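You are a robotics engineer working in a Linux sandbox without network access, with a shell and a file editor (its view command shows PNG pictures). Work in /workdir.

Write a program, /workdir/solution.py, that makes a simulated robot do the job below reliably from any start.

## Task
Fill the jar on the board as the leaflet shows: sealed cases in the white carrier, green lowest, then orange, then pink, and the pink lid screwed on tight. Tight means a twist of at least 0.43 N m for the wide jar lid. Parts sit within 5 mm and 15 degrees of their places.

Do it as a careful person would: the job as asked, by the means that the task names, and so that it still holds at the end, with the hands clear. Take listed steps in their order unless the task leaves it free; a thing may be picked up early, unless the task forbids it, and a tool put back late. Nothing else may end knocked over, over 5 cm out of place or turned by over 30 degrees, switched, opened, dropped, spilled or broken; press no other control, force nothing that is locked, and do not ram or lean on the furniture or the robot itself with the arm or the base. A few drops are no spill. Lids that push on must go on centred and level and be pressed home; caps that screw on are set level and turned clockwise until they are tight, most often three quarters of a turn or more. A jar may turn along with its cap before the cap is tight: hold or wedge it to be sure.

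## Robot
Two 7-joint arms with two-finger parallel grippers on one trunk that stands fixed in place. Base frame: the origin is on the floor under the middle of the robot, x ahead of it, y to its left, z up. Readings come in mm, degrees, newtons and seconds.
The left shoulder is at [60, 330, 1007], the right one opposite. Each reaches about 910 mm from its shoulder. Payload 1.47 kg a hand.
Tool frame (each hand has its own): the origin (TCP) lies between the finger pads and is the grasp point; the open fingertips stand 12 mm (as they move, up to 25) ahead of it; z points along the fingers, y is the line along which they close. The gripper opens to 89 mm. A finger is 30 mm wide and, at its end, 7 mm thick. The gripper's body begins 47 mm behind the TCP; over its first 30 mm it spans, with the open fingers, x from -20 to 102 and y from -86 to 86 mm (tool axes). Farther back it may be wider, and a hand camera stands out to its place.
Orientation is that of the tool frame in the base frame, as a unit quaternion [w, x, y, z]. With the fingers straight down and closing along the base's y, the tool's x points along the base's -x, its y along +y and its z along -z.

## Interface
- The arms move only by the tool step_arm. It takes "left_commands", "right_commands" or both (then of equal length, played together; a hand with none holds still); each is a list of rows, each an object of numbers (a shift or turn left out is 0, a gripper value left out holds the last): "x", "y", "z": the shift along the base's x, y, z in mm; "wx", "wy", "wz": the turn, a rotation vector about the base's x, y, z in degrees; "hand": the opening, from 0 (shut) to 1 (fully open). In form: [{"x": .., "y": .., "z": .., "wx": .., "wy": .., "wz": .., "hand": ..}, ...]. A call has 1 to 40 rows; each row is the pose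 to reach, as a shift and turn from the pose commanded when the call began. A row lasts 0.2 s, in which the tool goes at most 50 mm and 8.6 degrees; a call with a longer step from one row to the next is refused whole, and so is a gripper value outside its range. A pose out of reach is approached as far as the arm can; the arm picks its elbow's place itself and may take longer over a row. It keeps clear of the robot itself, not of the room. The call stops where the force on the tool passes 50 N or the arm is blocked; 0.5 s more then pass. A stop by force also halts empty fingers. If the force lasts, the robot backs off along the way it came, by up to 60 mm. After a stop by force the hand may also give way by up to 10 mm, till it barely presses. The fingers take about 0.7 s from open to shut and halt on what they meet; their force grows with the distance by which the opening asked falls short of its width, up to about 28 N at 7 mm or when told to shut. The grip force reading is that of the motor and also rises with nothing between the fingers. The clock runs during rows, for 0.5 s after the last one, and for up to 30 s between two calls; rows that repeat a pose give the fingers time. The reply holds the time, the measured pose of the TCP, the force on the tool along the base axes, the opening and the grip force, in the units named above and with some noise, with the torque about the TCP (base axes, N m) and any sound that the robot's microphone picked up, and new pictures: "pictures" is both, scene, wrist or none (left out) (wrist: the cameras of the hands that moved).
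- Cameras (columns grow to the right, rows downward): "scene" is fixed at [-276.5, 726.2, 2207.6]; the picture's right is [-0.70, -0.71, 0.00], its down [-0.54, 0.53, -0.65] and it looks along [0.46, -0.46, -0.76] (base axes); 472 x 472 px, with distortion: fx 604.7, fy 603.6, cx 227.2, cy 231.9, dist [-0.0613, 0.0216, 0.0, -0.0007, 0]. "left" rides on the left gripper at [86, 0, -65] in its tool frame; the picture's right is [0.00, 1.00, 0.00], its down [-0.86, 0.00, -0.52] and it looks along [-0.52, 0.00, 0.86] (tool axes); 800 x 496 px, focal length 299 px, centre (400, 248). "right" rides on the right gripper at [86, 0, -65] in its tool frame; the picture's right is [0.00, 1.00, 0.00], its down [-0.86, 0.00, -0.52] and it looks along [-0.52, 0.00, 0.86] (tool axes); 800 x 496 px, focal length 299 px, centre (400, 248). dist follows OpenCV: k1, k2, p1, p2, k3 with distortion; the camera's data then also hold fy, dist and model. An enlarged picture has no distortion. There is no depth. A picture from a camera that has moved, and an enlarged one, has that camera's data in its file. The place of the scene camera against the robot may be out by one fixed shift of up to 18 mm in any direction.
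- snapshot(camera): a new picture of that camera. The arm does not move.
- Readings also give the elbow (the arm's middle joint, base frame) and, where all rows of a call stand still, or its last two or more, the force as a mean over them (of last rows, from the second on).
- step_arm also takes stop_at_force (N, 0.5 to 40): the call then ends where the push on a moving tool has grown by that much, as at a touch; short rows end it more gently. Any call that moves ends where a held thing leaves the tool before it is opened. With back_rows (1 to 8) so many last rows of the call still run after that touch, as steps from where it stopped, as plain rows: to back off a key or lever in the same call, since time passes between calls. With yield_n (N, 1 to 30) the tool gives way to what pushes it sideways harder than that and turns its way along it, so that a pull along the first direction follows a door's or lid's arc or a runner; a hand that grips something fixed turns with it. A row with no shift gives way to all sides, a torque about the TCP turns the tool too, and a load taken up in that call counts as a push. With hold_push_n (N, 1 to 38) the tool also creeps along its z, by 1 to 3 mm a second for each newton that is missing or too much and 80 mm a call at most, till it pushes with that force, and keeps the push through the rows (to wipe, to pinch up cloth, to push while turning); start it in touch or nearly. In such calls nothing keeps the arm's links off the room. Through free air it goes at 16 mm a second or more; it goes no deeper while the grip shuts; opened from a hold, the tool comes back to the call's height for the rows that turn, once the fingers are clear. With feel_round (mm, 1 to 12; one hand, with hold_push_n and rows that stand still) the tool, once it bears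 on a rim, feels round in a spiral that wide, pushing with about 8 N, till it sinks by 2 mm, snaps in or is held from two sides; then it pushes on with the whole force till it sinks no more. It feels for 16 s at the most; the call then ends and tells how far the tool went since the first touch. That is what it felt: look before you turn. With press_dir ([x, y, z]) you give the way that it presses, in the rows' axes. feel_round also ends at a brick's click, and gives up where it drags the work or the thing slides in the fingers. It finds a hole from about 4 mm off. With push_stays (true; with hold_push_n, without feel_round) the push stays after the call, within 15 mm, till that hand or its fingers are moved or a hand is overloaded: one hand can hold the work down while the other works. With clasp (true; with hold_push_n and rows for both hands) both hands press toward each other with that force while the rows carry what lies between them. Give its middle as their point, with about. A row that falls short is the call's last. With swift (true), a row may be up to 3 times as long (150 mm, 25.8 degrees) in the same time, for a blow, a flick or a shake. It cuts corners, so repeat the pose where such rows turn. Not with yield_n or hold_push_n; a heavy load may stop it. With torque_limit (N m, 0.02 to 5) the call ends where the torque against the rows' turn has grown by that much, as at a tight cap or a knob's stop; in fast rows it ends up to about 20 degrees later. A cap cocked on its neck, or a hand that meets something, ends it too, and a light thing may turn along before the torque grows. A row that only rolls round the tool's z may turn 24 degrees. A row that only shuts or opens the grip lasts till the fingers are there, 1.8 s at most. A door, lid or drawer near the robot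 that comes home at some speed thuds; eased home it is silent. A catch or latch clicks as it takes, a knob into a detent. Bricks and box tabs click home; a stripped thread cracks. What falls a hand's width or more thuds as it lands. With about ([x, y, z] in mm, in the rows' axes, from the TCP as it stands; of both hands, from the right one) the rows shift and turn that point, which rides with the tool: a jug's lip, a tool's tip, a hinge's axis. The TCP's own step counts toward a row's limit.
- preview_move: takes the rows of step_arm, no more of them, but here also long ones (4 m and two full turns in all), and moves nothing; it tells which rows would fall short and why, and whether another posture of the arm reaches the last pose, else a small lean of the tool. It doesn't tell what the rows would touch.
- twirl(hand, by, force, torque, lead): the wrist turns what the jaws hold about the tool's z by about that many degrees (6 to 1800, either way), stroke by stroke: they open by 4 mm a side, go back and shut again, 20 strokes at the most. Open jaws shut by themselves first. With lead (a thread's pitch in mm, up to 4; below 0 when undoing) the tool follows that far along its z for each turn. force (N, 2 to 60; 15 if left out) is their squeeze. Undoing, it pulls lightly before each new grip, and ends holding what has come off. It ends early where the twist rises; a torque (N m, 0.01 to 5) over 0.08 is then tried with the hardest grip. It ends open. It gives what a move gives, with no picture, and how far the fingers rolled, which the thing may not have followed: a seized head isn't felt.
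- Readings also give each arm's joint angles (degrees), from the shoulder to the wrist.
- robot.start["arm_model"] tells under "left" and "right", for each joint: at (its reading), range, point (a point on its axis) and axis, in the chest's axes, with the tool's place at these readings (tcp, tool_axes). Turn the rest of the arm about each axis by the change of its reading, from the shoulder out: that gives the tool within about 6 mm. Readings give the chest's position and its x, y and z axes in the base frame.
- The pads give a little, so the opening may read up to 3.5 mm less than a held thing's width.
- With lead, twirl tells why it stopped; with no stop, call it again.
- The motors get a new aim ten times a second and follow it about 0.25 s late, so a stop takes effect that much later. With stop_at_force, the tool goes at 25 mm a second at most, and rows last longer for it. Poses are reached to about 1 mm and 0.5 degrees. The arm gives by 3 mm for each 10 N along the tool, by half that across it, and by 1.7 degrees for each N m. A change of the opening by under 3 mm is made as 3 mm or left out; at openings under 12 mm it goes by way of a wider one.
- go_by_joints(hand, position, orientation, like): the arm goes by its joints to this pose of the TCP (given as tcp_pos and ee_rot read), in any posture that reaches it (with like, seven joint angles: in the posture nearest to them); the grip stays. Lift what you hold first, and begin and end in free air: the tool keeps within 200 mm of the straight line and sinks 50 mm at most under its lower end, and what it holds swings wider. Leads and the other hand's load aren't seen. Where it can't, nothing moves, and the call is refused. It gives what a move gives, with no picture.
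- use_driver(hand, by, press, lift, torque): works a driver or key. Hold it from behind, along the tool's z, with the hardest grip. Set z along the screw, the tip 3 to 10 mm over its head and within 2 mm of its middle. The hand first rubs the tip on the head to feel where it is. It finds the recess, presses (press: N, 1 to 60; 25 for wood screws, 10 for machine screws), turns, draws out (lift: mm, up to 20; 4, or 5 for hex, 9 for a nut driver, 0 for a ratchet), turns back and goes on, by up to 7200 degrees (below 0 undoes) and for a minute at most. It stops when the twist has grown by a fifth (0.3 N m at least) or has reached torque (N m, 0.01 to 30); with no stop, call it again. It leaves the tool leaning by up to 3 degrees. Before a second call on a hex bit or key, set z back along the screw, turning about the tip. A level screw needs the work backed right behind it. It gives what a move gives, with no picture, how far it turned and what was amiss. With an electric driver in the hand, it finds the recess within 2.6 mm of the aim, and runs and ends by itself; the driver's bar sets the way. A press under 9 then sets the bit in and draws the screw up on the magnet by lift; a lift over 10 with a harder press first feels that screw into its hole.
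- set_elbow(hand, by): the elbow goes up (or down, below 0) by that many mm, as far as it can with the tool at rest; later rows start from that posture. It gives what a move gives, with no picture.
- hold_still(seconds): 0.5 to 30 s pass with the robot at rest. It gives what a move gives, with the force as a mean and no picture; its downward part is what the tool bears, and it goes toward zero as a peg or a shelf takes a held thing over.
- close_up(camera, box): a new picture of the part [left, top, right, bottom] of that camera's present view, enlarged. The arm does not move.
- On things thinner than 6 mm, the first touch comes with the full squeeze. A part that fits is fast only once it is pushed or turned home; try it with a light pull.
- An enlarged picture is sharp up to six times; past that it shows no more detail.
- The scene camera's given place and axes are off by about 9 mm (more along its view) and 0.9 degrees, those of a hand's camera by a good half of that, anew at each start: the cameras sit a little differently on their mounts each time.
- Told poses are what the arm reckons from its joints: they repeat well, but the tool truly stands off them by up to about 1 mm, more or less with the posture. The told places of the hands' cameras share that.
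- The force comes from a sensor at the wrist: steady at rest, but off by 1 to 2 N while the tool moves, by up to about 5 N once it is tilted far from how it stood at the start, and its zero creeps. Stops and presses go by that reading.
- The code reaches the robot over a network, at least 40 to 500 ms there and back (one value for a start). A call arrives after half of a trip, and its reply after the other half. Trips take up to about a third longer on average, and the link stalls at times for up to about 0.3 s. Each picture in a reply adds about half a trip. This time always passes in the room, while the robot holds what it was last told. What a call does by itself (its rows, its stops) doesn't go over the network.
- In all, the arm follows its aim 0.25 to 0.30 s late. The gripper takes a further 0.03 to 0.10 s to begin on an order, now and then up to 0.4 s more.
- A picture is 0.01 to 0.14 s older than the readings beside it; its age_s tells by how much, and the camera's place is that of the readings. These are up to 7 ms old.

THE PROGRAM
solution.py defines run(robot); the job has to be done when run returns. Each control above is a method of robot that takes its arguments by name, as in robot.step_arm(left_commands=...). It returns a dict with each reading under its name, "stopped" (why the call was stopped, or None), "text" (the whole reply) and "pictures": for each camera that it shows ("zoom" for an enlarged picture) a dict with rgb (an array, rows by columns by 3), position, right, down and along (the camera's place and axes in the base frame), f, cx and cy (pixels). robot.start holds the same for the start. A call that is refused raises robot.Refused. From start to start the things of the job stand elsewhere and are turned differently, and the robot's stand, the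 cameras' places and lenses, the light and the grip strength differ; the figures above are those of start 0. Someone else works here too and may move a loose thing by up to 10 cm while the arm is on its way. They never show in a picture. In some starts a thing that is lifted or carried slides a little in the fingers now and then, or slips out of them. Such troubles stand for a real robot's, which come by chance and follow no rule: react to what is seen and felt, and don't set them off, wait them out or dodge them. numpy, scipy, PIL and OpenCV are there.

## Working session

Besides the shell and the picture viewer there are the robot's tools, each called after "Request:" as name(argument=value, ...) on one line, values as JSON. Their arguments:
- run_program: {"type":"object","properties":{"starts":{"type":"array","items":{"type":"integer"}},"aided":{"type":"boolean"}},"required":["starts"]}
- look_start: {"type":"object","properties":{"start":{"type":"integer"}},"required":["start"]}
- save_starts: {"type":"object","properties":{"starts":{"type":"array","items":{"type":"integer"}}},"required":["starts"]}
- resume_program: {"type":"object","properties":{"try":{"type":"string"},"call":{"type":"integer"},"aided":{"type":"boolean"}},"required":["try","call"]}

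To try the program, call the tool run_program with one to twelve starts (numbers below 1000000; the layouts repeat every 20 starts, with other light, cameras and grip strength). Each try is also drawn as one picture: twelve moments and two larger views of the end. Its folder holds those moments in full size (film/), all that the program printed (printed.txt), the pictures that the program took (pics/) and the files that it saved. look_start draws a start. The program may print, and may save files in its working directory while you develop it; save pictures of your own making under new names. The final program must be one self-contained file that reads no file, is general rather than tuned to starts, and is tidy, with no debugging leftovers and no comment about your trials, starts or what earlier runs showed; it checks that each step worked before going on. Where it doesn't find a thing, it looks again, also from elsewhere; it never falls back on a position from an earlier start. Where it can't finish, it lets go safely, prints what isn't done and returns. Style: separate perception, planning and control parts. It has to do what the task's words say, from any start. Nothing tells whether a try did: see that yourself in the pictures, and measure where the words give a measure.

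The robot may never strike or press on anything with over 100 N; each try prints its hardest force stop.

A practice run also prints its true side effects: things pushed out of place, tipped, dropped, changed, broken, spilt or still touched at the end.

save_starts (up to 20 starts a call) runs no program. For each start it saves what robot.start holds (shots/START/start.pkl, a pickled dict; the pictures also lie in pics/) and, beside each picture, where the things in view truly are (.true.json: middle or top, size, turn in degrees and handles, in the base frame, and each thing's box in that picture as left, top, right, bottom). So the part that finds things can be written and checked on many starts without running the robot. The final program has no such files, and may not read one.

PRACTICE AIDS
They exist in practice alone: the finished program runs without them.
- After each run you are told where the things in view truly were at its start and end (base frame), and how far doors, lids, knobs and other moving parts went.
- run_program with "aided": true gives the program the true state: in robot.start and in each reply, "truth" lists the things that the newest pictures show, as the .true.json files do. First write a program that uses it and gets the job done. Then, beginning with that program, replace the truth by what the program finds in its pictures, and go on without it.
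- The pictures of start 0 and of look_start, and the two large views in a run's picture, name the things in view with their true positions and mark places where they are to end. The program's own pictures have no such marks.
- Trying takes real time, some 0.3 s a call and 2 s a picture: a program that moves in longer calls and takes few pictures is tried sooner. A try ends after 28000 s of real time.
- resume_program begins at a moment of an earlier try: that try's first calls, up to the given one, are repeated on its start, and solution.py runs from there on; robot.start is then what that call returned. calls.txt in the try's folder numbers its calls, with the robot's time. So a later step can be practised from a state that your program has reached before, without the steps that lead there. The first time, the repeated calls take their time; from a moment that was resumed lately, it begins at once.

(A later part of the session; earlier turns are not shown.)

```bash
cd /workdir; cat src/a_geometry.py src/b_parts.py src/c_core.py src/d_calib.py
```

```text
"""Fill the jar as the leaflet shows: carrier in, green, orange and pink cases, lid on tight.

Lengths are in mm, angles in degrees, and places in the robot's base frame unless said otherwise.
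The file has five parts: geometry, perception, planning, control and the job itself.
"""
import collections
import copy
import functools
import itertools
import re
from dataclasses import dataclass, field, replace

import cv2
import numpy as np
from scipy import ndimage
from scipy.spatial import ConvexHull
from scipy.spatial.transform import Rotation

# =====================================================================================
# Geometry
# =====================================================================================

UP = np.array([0.0, 0.0, 1.0])


def unit(v):
    v = np.asarray(v, float)
    return v / (np.linalg.norm(v, axis=-1, keepdims=True) + 1e-12)


def wrap(angle, period=360.0):
    return (angle + period / 2) % period - period / 2


def heading(angle):
    """Level unit vector(s) at the given angle(s) from x."""
    a = np.radians(angle)
    return np.stack([np.cos(a), np.sin(a), np.zeros_like(a)], axis=-1)


def bearing(v):
    return float(np.degrees(np.arctan2(v[1], v[0])))


def grid(*axes):
    return np.stack(np.meshgrid(*axes, indexing="ij"), axis=-1).reshape(-1, len(axes))


def span(half, step):
    return np.arange(-round(half / step), round(half / step) + 1) * step


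def turn(rotvec):
    return Rotation.from_rotvec(np.asarray(rotvec, float), degrees=True).as_matrix()


def rotvec(matrix):
    return Rotation.from_matrix(matrix).as_rotvec(degrees=True)


class Pose:
    """A rigid frame: origin `p` and axes as the columns of `R`."""

    def __init__(self, p=(0, 0, 0), R=None):
        self.p = np.array(p, float)
        self.R = np.eye(3) if R is None else np.array(R, float)

    @staticmethod
    def level(p, yaw=0.0):
        return Pose(p, turn([0, 0, yaw]))

    def __mul__(self, other):
        return Pose(self.apply(other.p), self.R @ other.R)

    def inverse(self):
        return Pose(-self.p @ self.R, self.R.T)

    def apply(self, points):
        return np.asarray(points, float) @ self.R.T + self.p

    def local(self, points):
        return (np.asarray(points, float) - self.p) @ self.R

    def shifted(self, shift):
        return Pose(self.p + shift, self.R)

    def at_height(self, z):
        return Pose([self.p[0], self.p[1], z], self.R)

    def stepped(self, step):
        """This frame shifted by step[:3] and turned about its origin by step[3:]."""
        return Pose(self.p + step[:3], turn(step[3:6]) @ self.R)

    def step_to(self, other):
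        return np.r_[other.p - self.p, rotvec(other.R @ self.R.T)]

    def way_to(self, other, count):
        """Evenly spaced frames on the straight way to another, which is the last of them."""
        step = self.step_to(other)
        return [self.stepped(step * (k + 1) / count) for k in range(count)]

    def near(self, other, mm, degrees):
        step = self.step_to(other)
        return np.linalg.norm(step[:3]) <= mm and np.linalg.norm(step[3:]) <= degrees

    def backed(self, distance):
        """This frame drawn back along its own z."""
        return self.shifted(-distance * self.R[:, 2])

    def levelled(self):
        return Pose.level(self.p, self.yaw)

    @property
    def yaw(self):
        """Turn about the vertical that is left when the tilt is taken out."""
        return float(np.degrees(np.arctan2(self.R[1, 0] - self.R[0, 1], self.R[0, 0] + self.R[1, 1])))

    @property
    def tilt(self):
        return float(np.degrees(np.arccos(np.clip(self.R[2, 2], -1, 1))))


class Solid:
    """A convex body, given by its corners."""

    def __init__(self, corners):
        self.corners = np.asarray(corners, float)
        self.hull = ConvexHull(self.corners)
        self.planes = np.unique(self.hull.equations.round(4), axis=0)
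        self.bounds = self.corners.min(0), self.corners.max(0)

    def wires(self, spacing=6.0):
        """Points along the edges and across the faces."""
        pairs = {tuple(sorted(pair)) for face in self.hull.simplices for pair in itertools.combinations(face, 2)}
        points = np.concatenate([np.linspace(a, b, int(np.linalg.norm(b - a) / spacing) + 2)
                                 for a, b in self.corners[np.array(sorted(pairs))]])
        return points[np.unique(np.round(points * 2 / spacing), axis=0, return_index=True)[1]]

    def holds(self, points, margin):
        """Which of the points lie in the body, grown by the margin."""
        inside = np.all((points > self.bounds[0] - margin) & (points < self.bounds[1] + margin), axis=1)
        inside[inside] = (points[inside] @ self.planes[:, :3].T + self.planes[:, 3]).max(1) < margin
        return inside

    def hides(self, points, eye, margin):
        """Whether the body, grown by the margin, lies between each point and the eye."""
        here = points @ self.planes[:, :3].T + self.planes[:, 3] - margin
        there = self.planes[:, :3] @ eye + self.planes[:, 3] - margin
        crossing = here / np.where(here == there, 1e-9, here - there)
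        enter = np.where(here > 0, np.where(there < 0, crossing, 2), 0).max(1)
        leave = np.where((here <= 0) & (there > 0), crossing, 1).min(1)
        return enter < leave


def box(x, y, z):
    return Solid(grid(x, y, z))


def spindle(profile, sides, centre=(0, 0, 0), phase=0.0):
    """A body of rotation about z with the given (radius, height) pairs."""
    ring = heading(phase + np.arange(sides) * 360.0 / sides)
    return Solid(np.concatenate([radius * ring + z * UP + centre for radius, z in profile]))
# ---- The parts and the gripper -------------------------------------------------------

# Board frame: origin on its top under the jar's axis, x across the board away from the robot.
BOARD_X, BOARD_Y, BOARD_THICKNESS = (-195.0, 75.0), (-280.0, 280.0), 11.0
JAR_HEIGHT, JAR_FLOOR, JAR_MOUTH, JAR_RADIUS = 98.0, 4.0, 54.0, 63.0
JAR_BODY = spindle([(JAR_RADIUS, 0), (JAR_RADIUS, 80), (58, JAR_HEIGHT)], 24)
JAR_FOOT = spindle([(60.6, 0), (60.6, JAR_FLOOR)], 8, phase=22.5)
CHOCKS = [Solid(Pose.level([0, 0, 0], angle).apply(grid((57, 67), (-17.5, 17.5), (0, 7))))
          for angle in (45, 135, 225, 315)]
BOARD_SLAB = box(BOARD_X, BOARD_Y, (-BOARD_THICKNESS, 0))
TABLE = box((-600, 600), (-900, 900), (-100, -BOARD_THICKNESS))

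# Carrier frame: origin under the middle of its disc, x through the middle of a bay.
CARRIER_HEIGHT, CARRIER_FLOOR = 89.0, 3.0
BAYS, BAY_ANGLES, BAY_RADIUS = range(3), (0.0, 120.0, 240.0), 27.5
CARRIER_DISC = spindle([(50.5, 0), (50.5, CARRIER_FLOOR)], 60)
CARRIER_POST = spindle([(15.1, CARRIER_FLOOR), (15.1, 57)], 3, phase=60)
CARRIER_KNOB = spindle([(6.4, 57), (8, 87), (6.9, CARRIER_HEIGHT)], 24)
CARRIER_SPACE = spindle([(52, 0), (52, 60)], 16)
CARRIER_PINS = [spindle([(1.85, CARRIER_FLOOR), (1.85, 59), (0.9, 60)], 8,
                        turn([0, 0, angle]) @ [44.3, side * 18.25, 0])
                for angle in BAY_ANGLES for side in (1, -1)]

# Lid frame: origin in the middle of its lower rim.
LID_SKIRT, LID_HEIGHT = 18.0, 42.0
LID_TIGHT, LID_PITCH = 0.43, 3.5  # N m, and mm a turn
LID_LOOSE, LID_HOME = 88.8, 85.2  # height of its rim over the board when set on the jar, and when tight
LID_CAP = spindle([(59.1, 0), (59.35, LID_SKIRT - 1.1), (58.2, LID_SKIRT)], 60)
LID_KNOB = spindle([(13.5, LID_SKIRT), (14, LID_HEIGHT - 3), (11.5, LID_HEIGHT)], 24)

# Case frame: origin in its middle, x toward the sealed side, z through the sealed top.
CASE_WIDTH, CASE_HEIGHT = 34.7, 18.2
LAYERS = ("green", "orange", "pink")


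def rounded_box(half_width, half_height, corner, edge, corner_step=18, edge_step=30):
    corners = []
    for quarter, swing, rise, side in itertools.product(range(4), range(0, 91, corner_step), range(0, 91, edge_step),
                                                        (1, -1)):
        middle = (half_width - corner) * np.sqrt(2) * heading(45 + 90 * quarter)
        radius = corner - edge + edge * np.cos(np.radians(rise))
        height = half_height - edge + edge * np.sin(np.radians(rise))
        corners.append(middle + radius * heading(90 * quarter + swing) + side * height * UP)
    return Solid(corners)


CASE_BODY = rounded_box(CASE_WIDTH / 2, CASE_HEIGHT / 2, 7.3, 3.0)
CASE_BLOCK = rounded_box(CASE_WIDTH / 2, CASE_HEIGHT / 2, 7.3, 3.0, 45, 90)  # coarser, for a case that is in the way


@dataclass(eq=False)
class Part:
    """What the hand has to know of a kind of part."""
    solids: list
    middle: float   # height of its middle in its own frame
    radius: float   # of a ball about that middle that holds all of it
    width: float    # between the fingers that hold it
    opening: float  # of the fingers on their way to it

    def __post_init__(self):
        self.wires = np.concatenate([solid.wires() for solid in self.solids])
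        self.footprint = np.linalg.norm(self.wires[:, :2], axis=1).max()


CASE = Part([CASE_BODY], 0.0, 26.0, CASE_WIDTH, 45.0)
CARRIER = Part([CARRIER_DISC, CARRIER_POST, CARRIER_KNOB] + CARRIER_PINS, 35.0, 62.0, 15.7, 34.0)
LID = Part([LID_CAP, LID_KNOB], 14.0, 62.0, 27.5, 46.0)
PARTS = {"carrier": CARRIER, "lid": LID, **dict.fromkeys(LAYERS, CASE)}

# The leaflet shows the carrier with one bay toward the robot.
CARRIER_SEATS = [Pose.level([0, 0, JAR_FLOOR], 180.0 + angle) for angle in BAY_ANGLES]


def case_seat(layer, bay):
    """The place of a case in the carrier's frame, with its seal outward."""
    angle = BAY_ANGLES[bay]
    return Pose.level(BAY_RADIUS * heading(angle) + (CARRIER_FLOOR + (layer + 0.5) * CASE_HEIGHT) * UP, angle)


# Tool frame: origin between the pads, x toward the camera, z along the fingers.
FULL_OPENING = 88.8
DOWN = turn([0, 180, 0])
HAND_BODY = [box((-22, 22), (-52, 52), (-80, -47)), box((-60, 45), (-52, 52), (-250, -80)),
             box((72, 106), (-22, 22), (-100, -58)), box((20, 100), (-12, 12), (-125, -75))]


def fingertip(opening):
    """How far the fingertips stand ahead of the TCP."""
    return 25.0 - (opening / 2 - 10.0) ** 2 / 89.0


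def finger_solids(opening):
    """Pad, back plate and links of both fingers."""
    inner, tip = opening / 2, fingertip(opening)
    pad = grid((-15.2, 15.2), (inner, inner + 7), (tip - 40, tip))
    plate = grid((-8, 8), (inner, inner + 14), (tip - 42, tip - 11))
    links = np.r_[grid((-8, 8), (inner, inner + 15.5), [tip - 41]), grid((-8, 8), (10, 59 + opening / 3), (-47, -77))]
    return [Solid(corners * [1, side, 1]) for side in (1, -1) for corners in (pad, plate, links)]
# =====================================================================================
# Perception: pictures and the fitting of outlines
# =====================================================================================


class View:
    """A picture and the pose of the camera that took it (x right, y down, z ahead)."""

    def __init__(self, picture, camera, screens=(), board_chroma=(0.25, -0.32)):
        self.camera = camera
        self.screens = list(screens)  # (solid, pose) of what is in the way
        self.board_chroma = np.array(board_chroma)
        self.f = float(picture["f"])
        self.centre = np.array([picture["cx"], picture["cy"]], float) - 0.5
        self.rgb = np.asarray(picture["rgb"], np.float32)
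        self.size = np.array(self.rgb.shape[1::-1])
        self.smooth = cv2.GaussianBlur(self.rgb, (0, 0), 0.8) + np.float32(0.04 * np.percentile(self.rgb[::4, ::4], 90) + 1)
        self.log = np.log(self.smooth)

    def within(self, frame):
        """The same view, with all places counted in another frame."""
        view, back = copy.copy(self), frame.inverse()
        view.camera = back * self.camera
        view.screens = [(solid, back * where) for solid, where in self.screens]
        return view

    def behind(self, screens):
        """The same view, with more things that may be in the way."""
        view = copy.copy(self)
        view.screens = self.screens + list(screens)
        return view

    def project(self, points):
        q = self.camera.local(points)
        return self.centre + self.f * q[..., :2] / np.maximum(q[..., 2:], 1e-3)

    def rays(self, pixels):
        q = (np.asarray(pixels, float) - self.centre) / self.f
        return np.concatenate([q, np.ones_like(q[..., :1])], axis=-1) @ self.camera.R.T

    def on_level(self, pixels, z):
        """Where the rays through these pixels meet the height z."""
        rays = self.rays(pixels)
        return self.camera.p + rays * (z - self.camera.p[2]) / np.minimum(rays[..., 2:], -1e-3)

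    def scale(self, point):
        """Pixels per mm at a point."""
        return self.f / max(self.camera.local(point)[2], 1.0)

    def shows(self, pixels, margin=2):
        return np.all((pixels >= margin) & (pixels <= self.size - 1 - margin), axis=-1)

    def sees(self, points):
        """Which points have nothing between them and the camera."""
        seen = np.ones(len(points), bool)
        for solid, where in self.screens:
            seen &= ~solid.hides(where.local(points), where.local(self.camera.p), 1.0)
        return seen


def sample(image, pixels):
    """Bilinear samples of an image at an array of pixel places (..., 2)."""
    pixels = np.asarray(pixels, np.float32)
    flat = pixels.reshape(-1, 2)
    padded = np.zeros((-(-len(flat) // 512) * 512, 2), np.float32)
    padded[:len(flat)] = flat
    values = cv2.remap(image, padded.reshape(-1, 512, 2), None, cv2.INTER_LINEAR,
                       borderMode=cv2.BORDER_REPLICATE)
    return values.reshape(len(padded), -1)[:len(flat)].reshape(pixels.shape[:-1] + image.shape[2:])


@dataclass
class Outline:
    """Points on the edges of a thing, in its own frame."""
    points: np.ndarray
    tangents: np.ndarray
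    outward: np.ndarray   # any direction that leads from the thing across the edge
    contrast: np.ndarray  # expected change of log colour on the way out; zero if unknown

    def __getitem__(self, keep):
        return Outline(self.points[keep], self.tangents[keep], self.outward[keep], self.contrast[keep])

    def __add__(self, other):
        return Outline(*(np.concatenate([a, b]) for a, b in zip(vars(self).values(), vars(other).values())))

    def __len__(self):
        return len(self.points)


GAMMA = 2.2  # a lens blurs light, not pixel values
BRIGHTER = np.ones(3) / np.sqrt(3)
ANY = np.zeros(3)


def line(start, end, count, outward, contrast=ANY):
    points = np.linspace(np.array(start, float), np.array(end, float), count)
    same = np.ones((count, 1))
    return Outline(points, same * unit(points[-1] - points[0]), same * outward, same * contrast)


def circle(radius, z, count, contrast=ANY):
    angles = np.arange(count) * 360.0 / count
    return Outline(radius * heading(angles) + z * UP, heading(angles + 90), heading(angles),
                   np.ones((count, 1)) * contrast)


def joined(outlines):
    outlines = list(outlines)
    return sum(outlines[1:], outlines[0])


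def project_outline(view, pose, outline):
    """Pixel places of an outline and its outward normals in the picture."""
    pixels = view.project(pose.apply(outline.points))
    along = unit(view.project(pose.apply(outline.points + 0.05 * outline.tangents)) - pixels)
    normals = np.stack([along[:, 1], -along[:, 0]], axis=1)
    out = view.project(pose.apply(outline.points + 0.05 * outline.outward)) - pixels
    return pixels, normals * np.where((normals * out).sum(1) < 0, -1, 1)[:, None]


def find_edges(view, pixels, normals, contrast, reach, width):
    """For each point the offset (px) along its normal to the best edge, and that edge's strength."""
    spacing = max(0.5, reach / 16)
    offsets = span(reach + 6 * spacing, spacing)
    sideways = np.linspace(-width, width, 5)[:, None, None, None] * (normals[:, ::-1] * [1, -1])[:, None]
    places = pixels[:, None] + offsets[:, None] * normals[:, None] + sideways
    profiles = sample(view.smooth, places).mean(0) ** GAMMA
    slopes = ndimage.gaussian_filter1d(profiles, 1.4, axis=1, order=1, mode="nearest") * 3.5 / GAMMA
    slopes = (slopes / ndimage.gaussian_filter1d(profiles, 6.0 / spacing, axis=1, mode="nearest"))[:, 5:-5]
    offsets = offsets[5:-5]
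    known = contrast.any(1)[:, None]
    strength = np.where(known, (slopes * contrast[:, None]).sum(2), np.linalg.norm(slopes, axis=2))
    peaks = (strength[:, 1:-1] >= strength[:, :-2]) & (strength[:, 1:-1] >= strength[:, 2:])
    nearness = np.exp(-0.8 * (offsets[1:-1] / reach) ** 2)
    best = np.argmax(np.where(peaks, strength[:, 1:-1] * nearness, -1), axis=1) + 1
    rows = np.arange(len(best))
    before, at, after = (strength[rows, best + k] for k in (-1, 0, 1))
    vertex = np.clip(0.5 * (after - before) / (2 * at - before - after + 1e-9), -0.5, 0.5)
    return offsets[best] + vertex * spacing, np.where(peaks[rows, best - 1], np.maximum(at, 0), 0)


@dataclass
class Fit:
    pose: Pose
    support: float  # share of the outline that lies on an edge of the picture


def fit_outline(views, outline_of, pose, freedom, reaches, faint=0.08, tolerance=0.4):
    """Move a pose till the thing's outline lies on the edges of the pictures.

    outline_of(view, pose) gives the outline that a view should show. `freedom` holds the spread
    allowed for the shift and the turn about the first pose, `reaches` how far (mm) edges are sought
    in each round, and `faint` the strength below which an edge counts less.
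    """
    first, support = pose, 0.0
    stiffness = np.r_[1 / np.maximum(np.array(freedom, float), 1e-3), 1 / 0.15] ** 2
    for reach in reaches:
        rows, misses, weights = [], [], []
        for view in views:
            outline = outline_of(view, pose)
            pixels, normals = project_outline(view, pose, outline)
            seen = view.shows(pixels, 3)
            if not seen.any():
                continue
            outline, pixels, normals = outline[seen], pixels[seen], normals[seen]
            scale = view.scale(pose.apply(outline.points.mean(0)))
            offsets, strength = find_edges(view, pixels, normals, outline.contrast,
                                           max(reach * scale, 1.5), max(0.6 * scale, 1.0))
            columns = [((view.project(pose.stepped(step).apply(outline.points)) - pixels) * normals).sum(1)
                       for step in 0.01 * np.eye(6)]
            # The last column lets the whole outline swell a little, as blur makes it do.
            rows.append(np.c_[np.array(columns).T / (0.01 * scale), np.ones(len(pixels))])
            misses.append(offsets / scale)
            weights.append(strength ** 2 / (strength ** 2 + faint ** 2))
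        if not rows:
            return Fit(pose, 0.0)
        rows, misses, weights = map(np.concatenate, (rows, misses, weights))
        strayed, step = np.r_[first.step_to(pose), 0], np.zeros(7)
        for width in (reach, reach / 2, reach / 3, reach / 4, reach / 4):
            width = max(width, tolerance / 2)
            w = weights / (1 + ((misses - rows @ step) / width) ** 2) ** 2 / (2 * width) ** 2
            step = np.linalg.solve(rows.T @ (rows * w[:, None]) + np.diag(stiffness),
                                   rows.T @ (w * misses) - stiffness * strayed)
        pose = pose.stepped(step)
        support = float(np.mean(weights * np.exp(-0.5 * ((misses - rows @ step) / tolerance) ** 2)))
    return Fit(pose, support)
# =====================================================================================
# Perception: where a hand's camera truly sits
# =====================================================================================

NOMINAL_MOUNT = Pose([86.3, 0.0, -64.8], turn([0, -31.15, 0]) @ turn([0, 0, 90]))

# Edges of a fully open finger as its camera sees them, in the tool frame: ends, points, way out.
FINGER_EDGES = (
    ((8.0, 44.7, 11.3), (-11.0, 44.7, 11.3), 12, (0, -1, 0.3)),
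    ((-15.0, 44.53, 6.0), (-15.0, 44.52, -22.0), 16, (-0.3, -1, 0)),
    ((15.15, 51.85, 9.0), (15.15, 51.88, 1.6), 8, (0.3, 1, 0)),
    ((7.65, 58.4, -1.0), (7.65, 58.49, -17.5), 12, (0.3, 1, 0)),
    ((14.45, 48.0, 11.12), (14.45, 50.8, 11.12), 4, (1, 0, 1)),
)


def measure_mount(pictures):
    """The camera's pose in the tool frame, from the outline of the open fingers in its pictures."""
    views = [View(picture, NOMINAL_MOUNT) for picture in pictures]
    outline = joined(line(np.multiply(a, mirror), np.multiply(b, mirror), count, np.multiply(out, mirror), BRIGHTER)
                     for mirror in ((1, 1, 1), (1, -1, 1)) for a, b, count, out in FINGER_EDGES)
    normals = project_outline(views[0], Pose(), outline)[1]
    shift = np.zeros(3)
    for across, along, step, gap in ((18, 40, 1.5, 4), (2, 3, 0.5, 2)):
        shifts = shift + grid(span(across, step), span(across, step), span(along, 1.5 * step)) @ NOMINAL_MOUNT.R.T
        pixels = views[0].project(outline.points + shifts[:, None])
        score = 0
        for view in views:
            grey = cv2.GaussianBlur(view.log.mean(2), (0, 0), 1.0)
            rise = sample(grey, pixels + gap * normals) - sample(grey, pixels - gap * normals)
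            score = score + np.clip(rise, -0.7, 0.7).mean(1)
        shift = shifts[np.argmax(score)]
    fit = fit_outline(views, lambda view, pose: outline, Pose(shift), [6, 6, 8, 1.2, 1.2, 1.2],
                      [1.5, 1.0, 0.7, 0.5], faint=0.15, tolerance=0.2)
    return Fit(fit.pose.inverse() * NOMINAL_MOUNT, fit.support)
```

```bash
cd /workdir; cat src/e_models.py src/f_find.py
```

```text
# =====================================================================================
# Perception: how the parts look
# =====================================================================================

# Colour as (log red/green, log blue/green), less that of the board in the same light.
CHROMA = {"green": (-1.1, -0.3), "orange": (0.52, -0.72), "pink": (0.68, 0.6),
          "lid": (0.12, 0.35), "white": (-0.17, 0.27)}
TO_CHROMA = np.array([[1.0, -1.0, 0.0], [0.0, -1.0, 1.0]])


def away_from(colour):
    """The change of log colour at the edge of a thing of this colour, whatever the shade."""
    return -unit(np.array(CHROMA[colour]) @ TO_CHROMA)


def silhouette(solid, view, pose, spacing, contrast):
    pixels = view.project(pose.apply(solid.corners))
    ring = cv2.convexHull(pixels.astype(np.float32), returnPoints=False)[:, 0]
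    ring = np.r_[ring, ring[:1]]
    run = np.r_[0, np.cumsum(np.linalg.norm(np.diff(pixels[ring], axis=0), axis=1))]
    middle = solid.corners.mean(0)
    count = int(np.clip(run[-1] / (spacing * view.scale(pose.apply(middle))), 4, 200))
    at = (np.arange(count) + 0.5) * run[-1] / count
    k = np.clip(np.searchsorted(run, at) - 1, 0, len(ring) - 2)
    a, b = solid.corners[ring[k]], solid.corners[ring[k + 1]]
    points = a + (b - a) * ((at - run[k]) / (run[k + 1] - run[k] + 1e-9))[:, None]
    return Outline(points, unit(b - a), unit(points - middle), np.ones((count, 1)) * contrast)


def polygon(corners, count, contrast=ANY):
    """The sides of a flat polygon, short of its corners."""
    corners = np.asarray(corners, float)
    return joined(line(a + 0.15 * (b - a), b - 0.15 * (b - a), count, unit((a + b) / 2 - corners.mean(0)), contrast)
                  for a, b in zip(corners, np.roll(corners, 1, axis=0)))


# How far (mm) edges are sought, round by round, when a pose is known well, fairly and roughly.
CLOSE_REACHES = (2.5, 1.8, 1.2, 0.8)
FAIR_REACHES, WIDE_REACHES = (4, *CLOSE_REACHES), (6, 4, *CLOSE_REACHES)


@dataclass
class Model:
    """The look of a part: (solid, spacing, contrast) bodies and (outline, facing) marks on them."""
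    bodies: list
    marks: list = field(default_factory=list)
    faint: float = 0.04
    load: list = field(default_factory=list)  # poses of the cases that it carries

    def fit(self, views, pose, freedom, reaches=CLOSE_REACHES):
        blur = 1.0 / views[0].scale(pose.p)
        return fit_outline(views, self.outline, pose, freedom, reaches, self.faint, max(0.4, 0.65 * blur))

    def outline(self, view, pose):
        """The edges that the view should show."""
        eye = pose.local(view.camera.p)
        pieces = [silhouette(solid, view, pose, spacing, contrast) for solid, spacing, contrast in self.bodies]
        pieces += [mark[(unit(eye - mark.points) * facing).sum(1) > 0.25] for mark, facing in self.marks]
        outline = joined(pieces)
        if len(self.bodies) > 1:
            for solid, _, _ in self.bodies:
                outline = outline[~solid.hides(outline.points, eye, -0.3)]
        return outline[view.behind((CASE_BLOCK, pose * case) for case in self.load).sees(pose.apply(outline.points))]


SEAL_TOP = np.array([[5.9, -5.1, 9.1], [15.5, -5.1, 9.1], [15.5, 5.1, 9.1], [5.9, 5.1, 9.1]])
SEAL_SIDE = np.array([[17.2, -5.1, -5.8], [17.2, -5.1, 6.7], [17.2, 5.1, 6.7], [17.2, 5.1, -5.8]])


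def case_model(colour):
    off_seal = unit(-away_from(colour) - 0.6 * BRIGHTER)
    return Model([(CASE_BODY, 2.0, away_from(colour))],
                 [(polygon(SEAL_TOP, 5, off_seal), UP), (polygon(SEAL_SIDE, 3, off_seal), heading(0))], faint=0.06)


OFF_WHITE = unit(away_from("white") - 0.35 * BRIGHTER)
CARRIER_MODEL = Model(
    [(CARRIER_DISC, 5.0, OFF_WHITE), (CARRIER_POST, 4.0, ANY), (CARRIER_KNOB, 2.0, ANY)]
    + [(pin, 4.0, OFF_WHITE) for pin in CARRIER_PINS],
    [(polygon(CARRIER_POST.corners[3:], 5), UP)], faint=0.025)
LID_MODEL = Model([(LID_CAP, 4.0, away_from("lid"))])
MODELS = {"carrier": CARRIER_MODEL, "lid": LID_MODEL, **{colour: case_model(colour) for colour in LAYERS}}

BOARD_EDGES = polygon([[BOARD_X[i], BOARD_Y[j], 0] for i, j in ((0, 0), (1, 0), (1, 1), (0, 1))], 24,
                      unit([0.4, 0.4, -0.8]))
JAR_MODEL = Model([(JAR_FOOT, 5.0, away_from("white"))] + [(chock, 3.0, BRIGHTER) for chock in CHOCKS])


def jar_outline(view, pose):
    """Foot, chocks and those stretches of the rim that the thread does not cross."""
    eye = unit(pose.local(view.camera.p)[:2])
    outer = circle(JAR_MOUTH + 2, JAR_HEIGHT, 90, away_from("white"))
    inner = circle(JAR_MOUTH, JAR_HEIGHT, 90, -away_from("white"))
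    rim = outer[outer.outward[:, :2] @ eye < -0.1] + inner[inner.outward[:, :2] @ eye > 0.7]
    return Model(JAR_MODEL.bodies, [(rim, UP)]).outline(view, pose)
# =====================================================================================
# Perception: finding the parts
# =====================================================================================


def disk(radius):
    return cv2.getStructuringElement(cv2.MORPH_ELLIPSE, (2 * round(radius) + 1,) * 2)


def shadow(view, solids, border):
    """A mask of the pixels that placed solids cover, with a border of so many pixels."""
    mask = np.zeros(view.rgb.shape[:2], np.uint8)
    for solid, where in solids:
        pixels = view.project(where.apply(solid.corners))
        cv2.fillConvexPoly(mask, cv2.convexHull(np.clip(pixels, -1e4, 1e4).astype(np.int32)), 1)
    return cv2.dilate(mask, disk(border))


def hidden(view, points):
    """Which points lie outside the picture or behind the hand."""
    pixels = view.project(points)
    return ~view.shows(pixels) | (sample(shadow(view, view.screens, 2), pixels) > 0)


def sweep(views, outline, z, xs, ys):
    """How well a flat outline at height z matches the pictures at each place of a grid."""
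    step = xs[1] - xs[0]
    cells = np.round(outline.points[:, :2] / step).astype(int)
    pad = np.abs(cells).max(0)
    gx, gy = (np.arange(-p, len(a) + p) * step + a[0] for a, p in zip((xs, ys), pad))
    plane = grid(gx, gy, [z]).reshape(len(gx), len(gy), 3)
    normals = outline.tangents[:, 1::-1] * [1, -1]
    normals = normals * np.sign((normals * outline.outward[:, :2]).sum(1))[:, None]
    score = np.zeros((len(xs), len(ys)), np.float32)
    for view in views:
        top = cv2.GaussianBlur(sample(view.log, view.project(plane)), (0, 0), 0.8)
        seen = ndimage.binary_erosion(~hidden(view, plane), iterations=2)
        slopes = np.concatenate(np.gradient(top, axis=(0, 1)), axis=2) * seen[..., None]
        for (i, j), normal, contrast in zip(cells + pad, normals, outline.contrast):
            direction = np.outer(normal, contrast).ravel().astype(np.float32)
            score += np.tanh(slopes[i:i + len(xs), j:j + len(ys)] @ direction / 0.025)
    return score / (len(cells) * len(views))


def peaks(score, xs, ys, count, apart):
    size = int(apart / (xs[1] - xs[0]))
    spots = np.argwhere(score == ndimage.maximum_filter(score, size))
    spots = sorted(spots, key=lambda ij: -score[tuple(ij)])[:count]
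    return [(score[i, j], xs[i], ys[j]) for i, j in spots]


def find_board(views, heights=np.arange(737.0, 790.0, 8.0)):
    """The board's frame, from its edges, the chocks and the jar's foot."""
    chocks = joined(polygon(chock.corners[[1, 3, 7, 5]], 3, BRIGHTER) for chock in CHOCKS)
    pattern = BOARD_EDGES + chocks + polygon(JAR_FOOT.corners[8:], 3, away_from("white"))
    xs, ys = np.arange(300.0, 850.0, 4.0), np.arange(-300.0, 300.0, 4.0)
    _, x, y, z = max(peaks(sweep(views, pattern, z, xs, ys), xs, ys, 1, 40)[0] + (z,) for z in heights)
    return fit_outline(views, lambda view, pose: BOARD_EDGES + JAR_MODEL.outline(view, pose),
                       Pose([x, y, z]), [10, 10, 10, 0, 0, 3], [8, 6, 4, 3, 2], tolerance=1.2)


def fit_jar(views, pose, freedom=(3, 3, 2, 0, 0, 1)):
    return fit_outline(views, jar_outline, pose, freedom, [3, 2, 1.2, 0.8], faint=0.03, tolerance=0.5)


def chroma(view):
    return view.log @ TO_CHROMA.T.astype(np.float32) - view.board_chroma.astype(np.float32)


def board_chroma(view, board):
    """The colour of the bare board as this camera sees it."""
    points = board.apply(grid(np.arange(*BOARD_X, 6.0), np.arange(*BOARD_Y, 6.0), [0]))
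    return np.median(sample(view.log, view.project(points[~hidden(view, points)])), axis=0) @ TO_CHROMA.T


def colour_mask(view, colour):
    u, v = np.moveaxis(cv2.GaussianBlur(chroma(view), (0, 0), 0.7), 2, 0)
    tint = u + 0.4 * v  # the same in warm and in cool light
    return {"green": tint < -0.5,
            "orange": (u > 0.27) & (v < 0.1 - 0.6 * u) & (u > -0.4 * v),
            "pink": (tint > 0.5) & (v > 0.15),
            "lid": (tint > 0.13) & (tint < 0.45) & (v > 0.1 + 0.3 * u)}[colour]


def blobs(view, colour, z, areas):
    """Convex hulls of the patches of a colour whose size (mm², at height z) lies within `areas`."""
    size = max(1, int(1.5 * view.scale(view.on_level(view.size / 2, z)))) | 1
    mask = cv2.morphologyEx(colour_mask(view, colour).astype(np.uint8), cv2.MORPH_OPEN, np.ones((size, size)))
    mask = cv2.morphologyEx(mask, cv2.MORPH_CLOSE, np.ones((size + 2, size + 2)))
    found = []
    for contour in cv2.findContours(mask, cv2.RETR_EXTERNAL, cv2.CHAIN_APPROX_SIMPLE)[0]:
        hull = cv2.convexHull(contour)[:, 0].astype(float)
        middle = view.on_level((hull.min(0) + hull.max(0)) / 2, z)
        slant = view.camera.local(middle)[2] / np.linalg.norm(middle - view.camera.p)
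        if areas[0] < cv2.contourArea(hull.astype(np.float32)) * slant / view.scale(middle) ** 2 < areas[1]:
            found.append((hull, middle))
    return found


def leanings(tilts):
    """Turns that lean the z axis by each of the tilts, toward all sides."""
    return np.array([turn(tilt * heading(side)) for tilt in tilts
                     for side in np.linspace(0, 360, max(1, round(26 * np.sin(np.radians(tilt)))), endpoint=False)])


CASE_TURNS = np.array([lean @ turn([0, 0, yaw]) for lean in leanings([0, 13, 26, 40, 90, 154, 167, 180])
                       for yaw in range(0, 360, 10)])
LID_TURNS = leanings([0, 6, 12, 18])


def match_hull(view, hull, middle, solid, turns):
    """For each turn of a solid, where it best fills a patch's hull, and by how much (mm) it misses."""
    ray = unit(middle - view.camera.p)
    across = unit(np.cross(view.camera.R[:, 1], ray))
    axes = np.c_[across, np.cross(ray, across), ray]
    ways = heading(np.arange(0, 360, 15.0))[:, :2]
    seen = view.rays(hull) @ axes
    reach = (seen[:, :2] / seen[:, 2:] @ ways.T).max(0) + 0.5 / view.f
    distance = np.linalg.norm(middle - view.camera.p)
    corners = (solid.corners @ turns.transpose(0, 2, 1) @ axes).astype(np.float32)
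    model = (corners[..., :2] / (distance + corners[..., 2:]) @ ways.T.astype(np.float32)).max(1)
    design = np.concatenate([np.broadcast_to(ways, model.shape + (2,)), model[..., None]], axis=2)
    normal = design.transpose(0, 2, 1)
    answer = np.linalg.solve(normal @ design, (normal @ reach)[..., None])
    miss = np.sqrt((((design @ answer)[..., 0] - reach) ** 2).mean(1)) * distance
    answer = answer[..., 0]
    places = view.camera.p + np.c_[answer[:, :2], np.ones(len(turns))] @ axes.T * distance / answer[:, 2:]
    return places, miss


def seal_match(view, colour, places, turns):
    """For each pose of a case: paleness where its seals would be, less that beside them."""
    paleness = np.clip(1 - chroma(view) @ np.float32(CHROMA[colour]) / np.sum(np.square(CHROMA[colour])), 0, 1)
    score = np.zeros(len(turns))
    for corners, facing in ((SEAL_TOP, UP), (SEAL_SIDE, heading(0))):
        middle = corners.mean(0)
        on = middle + 0.6 * (np.r_[corners, [middle]] - middle)
        beside = np.concatenate([middle + 0.3 * (corners - middle) + [0, side, 0] for side in (-8, 8)])
        values = sample(paleness, view.project(places[:, None] + np.r_[on, beside] @ turns.transpose(0, 2, 1)))
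        shown = (unit(view.camera.p - places) * (turns @ facing)).sum(1)
        score += (values[:, :len(on)].mean(1) - values[:, len(on):].mean(1) - 0.25) * np.clip(2 * shown - 0.2, 0, 1)
    return score


def find_cases(view, colour, z, wanted, ledge, turns=CASE_TURNS):
    """The cases of a colour in one picture.

    `wanted` picks the patches by their place, and `ledge` tells where a case has something to lean on.
    """
    tilts = np.degrees(np.arccos(np.clip(turns[:, 2, 2], -1, 1)))
    found = []
    for hull, middle in blobs(view, colour, z, (450, 2300)):
        if not wanted(middle) or not view.shows(hull).all():
            continue
        places, miss = match_hull(view, hull, middle, CASE_BODY, turns)
        cost = miss - 1.5 * seal_match(view, colour, places, turns)
        fits = []
        for low, high in ((-1, 1), (1, 45), (1, 45), (89, 91), (135, 179), (179, 181)):
            costs = np.where((tilts > low) & (tilts < high), cost, np.inf)
            best = np.argmin(costs)
            if np.isfinite(costs[best]):
                sway = 12 if high - low > 2 else 3
                fits.append(MODELS[colour].fit([view], Pose(places[best], turns[best]), (4, 4, 6, sway, sway, 10)))
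                cost[(turns * turns[best]).sum((1, 2)) > 1 + 2 * np.cos(np.radians(12))] = np.inf

        def merit(fit):
            askew = abs(wrap(fit.pose.tilt, 90)) > 8
            return (fit.support + 0.35 * sealed(view, colour, fit.pose) - 0.05 * (fit.pose.tilt > 45)
                    - askew * (0.02 if ledge(fit.pose.p) else 0.15))

        found.append(max(fits, key=merit))
    return found


def sealed(view, colour, pose):
    return seal_match(view, colour, pose.p[None], pose.R[None])[0]


def edge_score(view, outline, pose, reach=1.0):
    """Share of an outline that has an edge of the picture close by."""
    pixels, normals = project_outline(view, pose, outline)
    scale = view.scale(pose.p)
    strength = find_edges(view, pixels, normals, outline.contrast, max(reach * scale, 1.0), max(scale, 1.0))[1]
    return float(np.mean(view.shows(pixels) * strength / (strength + 0.04))) if len(outline) else 0.0


def find_carrier(views, model, z, xs, ys, wanted):
    """The upright carrier, by its disc and then its pins and post."""
    disc = circle(50.5, 0, 48, OFF_WHITE)
    disc_model = Model(model.bodies[:1])
    fits = [Fit(Pose(), 0.0)]
    spots = [(x, y) for _, x, y in peaks(sweep(views, disc, z + 3, xs, ys), xs, ys, 8, 40) if wanted([x, y, z])]
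    for x, y in spots[:3]:
        place = fit_outline(views, disc_model.outline, Pose([x, y, z]), [4, 4, 4, 0, 0, 0], [4, 3, 2],
                            faint=0.04, tolerance=1.0).pose.p
        pose = max((Pose.level(place, yaw) for yaw in range(0, 120, 3)),
                   key=lambda at: sum(edge_score(view, model.outline(view, at), at) for view in views))
        fits.append(model.fit(views, pose, (4, 4, 3, 0, 0, 5)))
    return max(fits, key=lambda fit: fit.support)


def find_lid(view, z, wanted):
    """The lid, lying on or near the height z."""
    fits = [Fit(Pose(), 0.0)]
    for hull, middle in blobs(view, "lid", z + LID_SKIRT, (5000, 18000)):
        if wanted(middle):
            places, miss = match_hull(view, hull, middle - LID_SKIRT * UP, LID_CAP, LID_TURNS)
            best = np.argmin(miss)
            for pose in (Pose(places[best], LID_TURNS[best]), Pose(middle - LID_SKIRT * UP)):
                fits.append(LID_MODEL.fit([view], pose, (10, 10, 8, 6, 6, 0), (8, 5, 3, 2, 1.2, 0.8)))
    return max(fits, key=lambda fit: fit.support)


def find_held(view, model, pose):
    """A thing that had this pose between the fingers and may have slid or swung; all in the tool's frame."""
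    steps = [(0, 0, 0, 0, 0, 0), (0, 0, 7, 0, 0, 0), (0, 0, 3, 0, 12, 0), (0, 0, 3, 0, -12, 0)]
    freedom = (3, 0.03 * pose.p[2], 3, 3, 6, 3)
    fits = [model.fit([view], pose.stepped(np.array(step)), freedom, FAIR_REACHES) for step in steps]
    return max(fits, key=lambda fit: fit.support + 0.1 * (fit is fits[0]))


def find_carrier_in_jar(view, model):
    """The carrier on the jar's floor; the view is one in the board's frame."""
    return max((model.fit([view], CARRIER_SEATS[0] * Pose.level([0, 0, 0], yaw), (4, 4, 0.7, 0, 0, 5), WIDE_REACHES)
                for yaw in range(-60, 60, 10)), key=lambda fit: fit.support)


def find_lid_on_jar(view):
    """The lid on the jar's neck; the view is one in the board's frame."""
    return max((LID_MODEL.fit([view], Pose(LID_LOOSE * UP), (spread, spread, 5, spread + 1, spread + 1, 0), reaches)
                for spread, reaches in ((3, (5, 3, 2, 1.2, 0.8)), (10, (16, 10, 6, 4, 2, 1.2, 0.8)))),
               key=lambda fit: fit.support)


def cover(view, colour, pose):
    """The share of a case's top, if it had this pose, that has the colour in the picture; nan if it is hidden."""
    top = pose.apply(grid(span(12, 2), span(12, 2), [CASE_HEIGHT / 2]))
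    pixels = view.project(top[view.sees(top)])
    return sample(colour_mask(view, colour).astype(np.float32), pixels).mean() if len(pixels) > 15 else np.nan


def find_seated(view, colour, seat):
    """The case on or near a seat of the carrier."""
    starts = [Pose.level([0, 0, 0], yaw) for yaw in span(30, 10)] + [Pose([-1.5, y, 0]) for y in (-5, 5)]
    return max((MODELS[colour].fit([view], seat * start, (3, 3, 1, 3, 3, 6), FAIR_REACHES)
                for start in starts), key=lambda fit: fit.support)


# The space round the carrier as cells, and a case as points that fill it, in every turn that looks different.
CELL = 2.0
CELL_AXES = span(90, CELL), span(90, CELL), np.arange(-25.0, 125.0, CELL)
CASE_FILL = grid(span(16, 8), span(16, 8), span(8, 8))
CASE_FILL = CASE_FILL[CASE_BODY.holds(CASE_FILL, 0)]
STRAY_TURNS = np.array([lean @ turn([0, 0, yaw]) for lean in leanings(range(0, 91, 15)) for yaw in range(0, 90, 15)])


def carve(views, colour, packed, radius):
    """The cells that the pictures allow for a case of this colour, and those of them that no packed case explains.

    The views are in the carrier's frame, and have the carrier and all its cases as screens.
    """
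    cells = grid(*CELL_AXES)
    shown, odd = [], np.zeros(len(cells), bool)
    for view in views:
        mask, pixels, scale = colour_mask(view, colour).astype(np.uint8), view.project(cells), view.scale(30 * UP)
        shown.append(sample(cv2.morphologyEx(mask, cv2.MORPH_CLOSE, disk(6 * scale)), pixels) > 0)
        odd |= sample(mask & ~shadow(view, [(CASE_BLOCK, pose) for pose in packed], 2.5 * scale), pixels) > 0
    free = (np.sum(shown, 0) >= 2) & (cells[:, 2] > 0) & (np.linalg.norm(cells[:, :2], axis=1) < radius)
    for solid, where in views[0].screens:
        free[free] = ~solid.holds(where.local(cells[free]), -1.0)
    for view, coloured in zip(views, shown):
        free[free & ~coloured] = ~view.sees(cells[free & ~coloured])
    shape = [len(axis) for axis in CELL_AXES]
    return free.reshape(shape), (free & odd).reshape(shape)


def find_stray(views, colour, packed, radius):
    """A case that lies anyhow on the carrier, short of which of its faces is which; see carve()."""
    free, odd = carve(views, colour, packed, radius)
    if odd.sum() * CELL ** 3 < 3000:
        return Fit(Pose(), 0.0)
    depth = ndimage.distance_transform_edt(free) - ndimage.distance_transform_edt(~free)
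    worth = (np.clip(depth, -3, 0.5) + odd).ravel()
    centres = np.flatnonzero((depth > 1.5) & ndimage.binary_dilation(odd, iterations=3))
    centres = centres[np.argsort(-ndimage.uniform_filter(worth.reshape(free.shape), 9).ravel()[centres])[:500]]
    offsets = np.round(CASE_FILL @ STRAY_TURNS.transpose(0, 2, 1) / CELL).astype(int) @ np.array(free.strides)
    scores = np.array([worth.take(centres[:, None] + offset, mode="clip").mean(1) for offset in offsets])
    model = Model(MODELS[colour].bodies, faint=MODELS[colour].faint)
    places = grid(*CELL_AXES)[centres]
    return max((model.fit(views, Pose(places[np.argmax(scores[k])], STRAY_TURNS[k]), (3, 3, 3, 9, 9, 9), FAIR_REACHES)
                for k in np.argsort(-scores.max(1))[:8]), key=lambda fit: fit.support)
```

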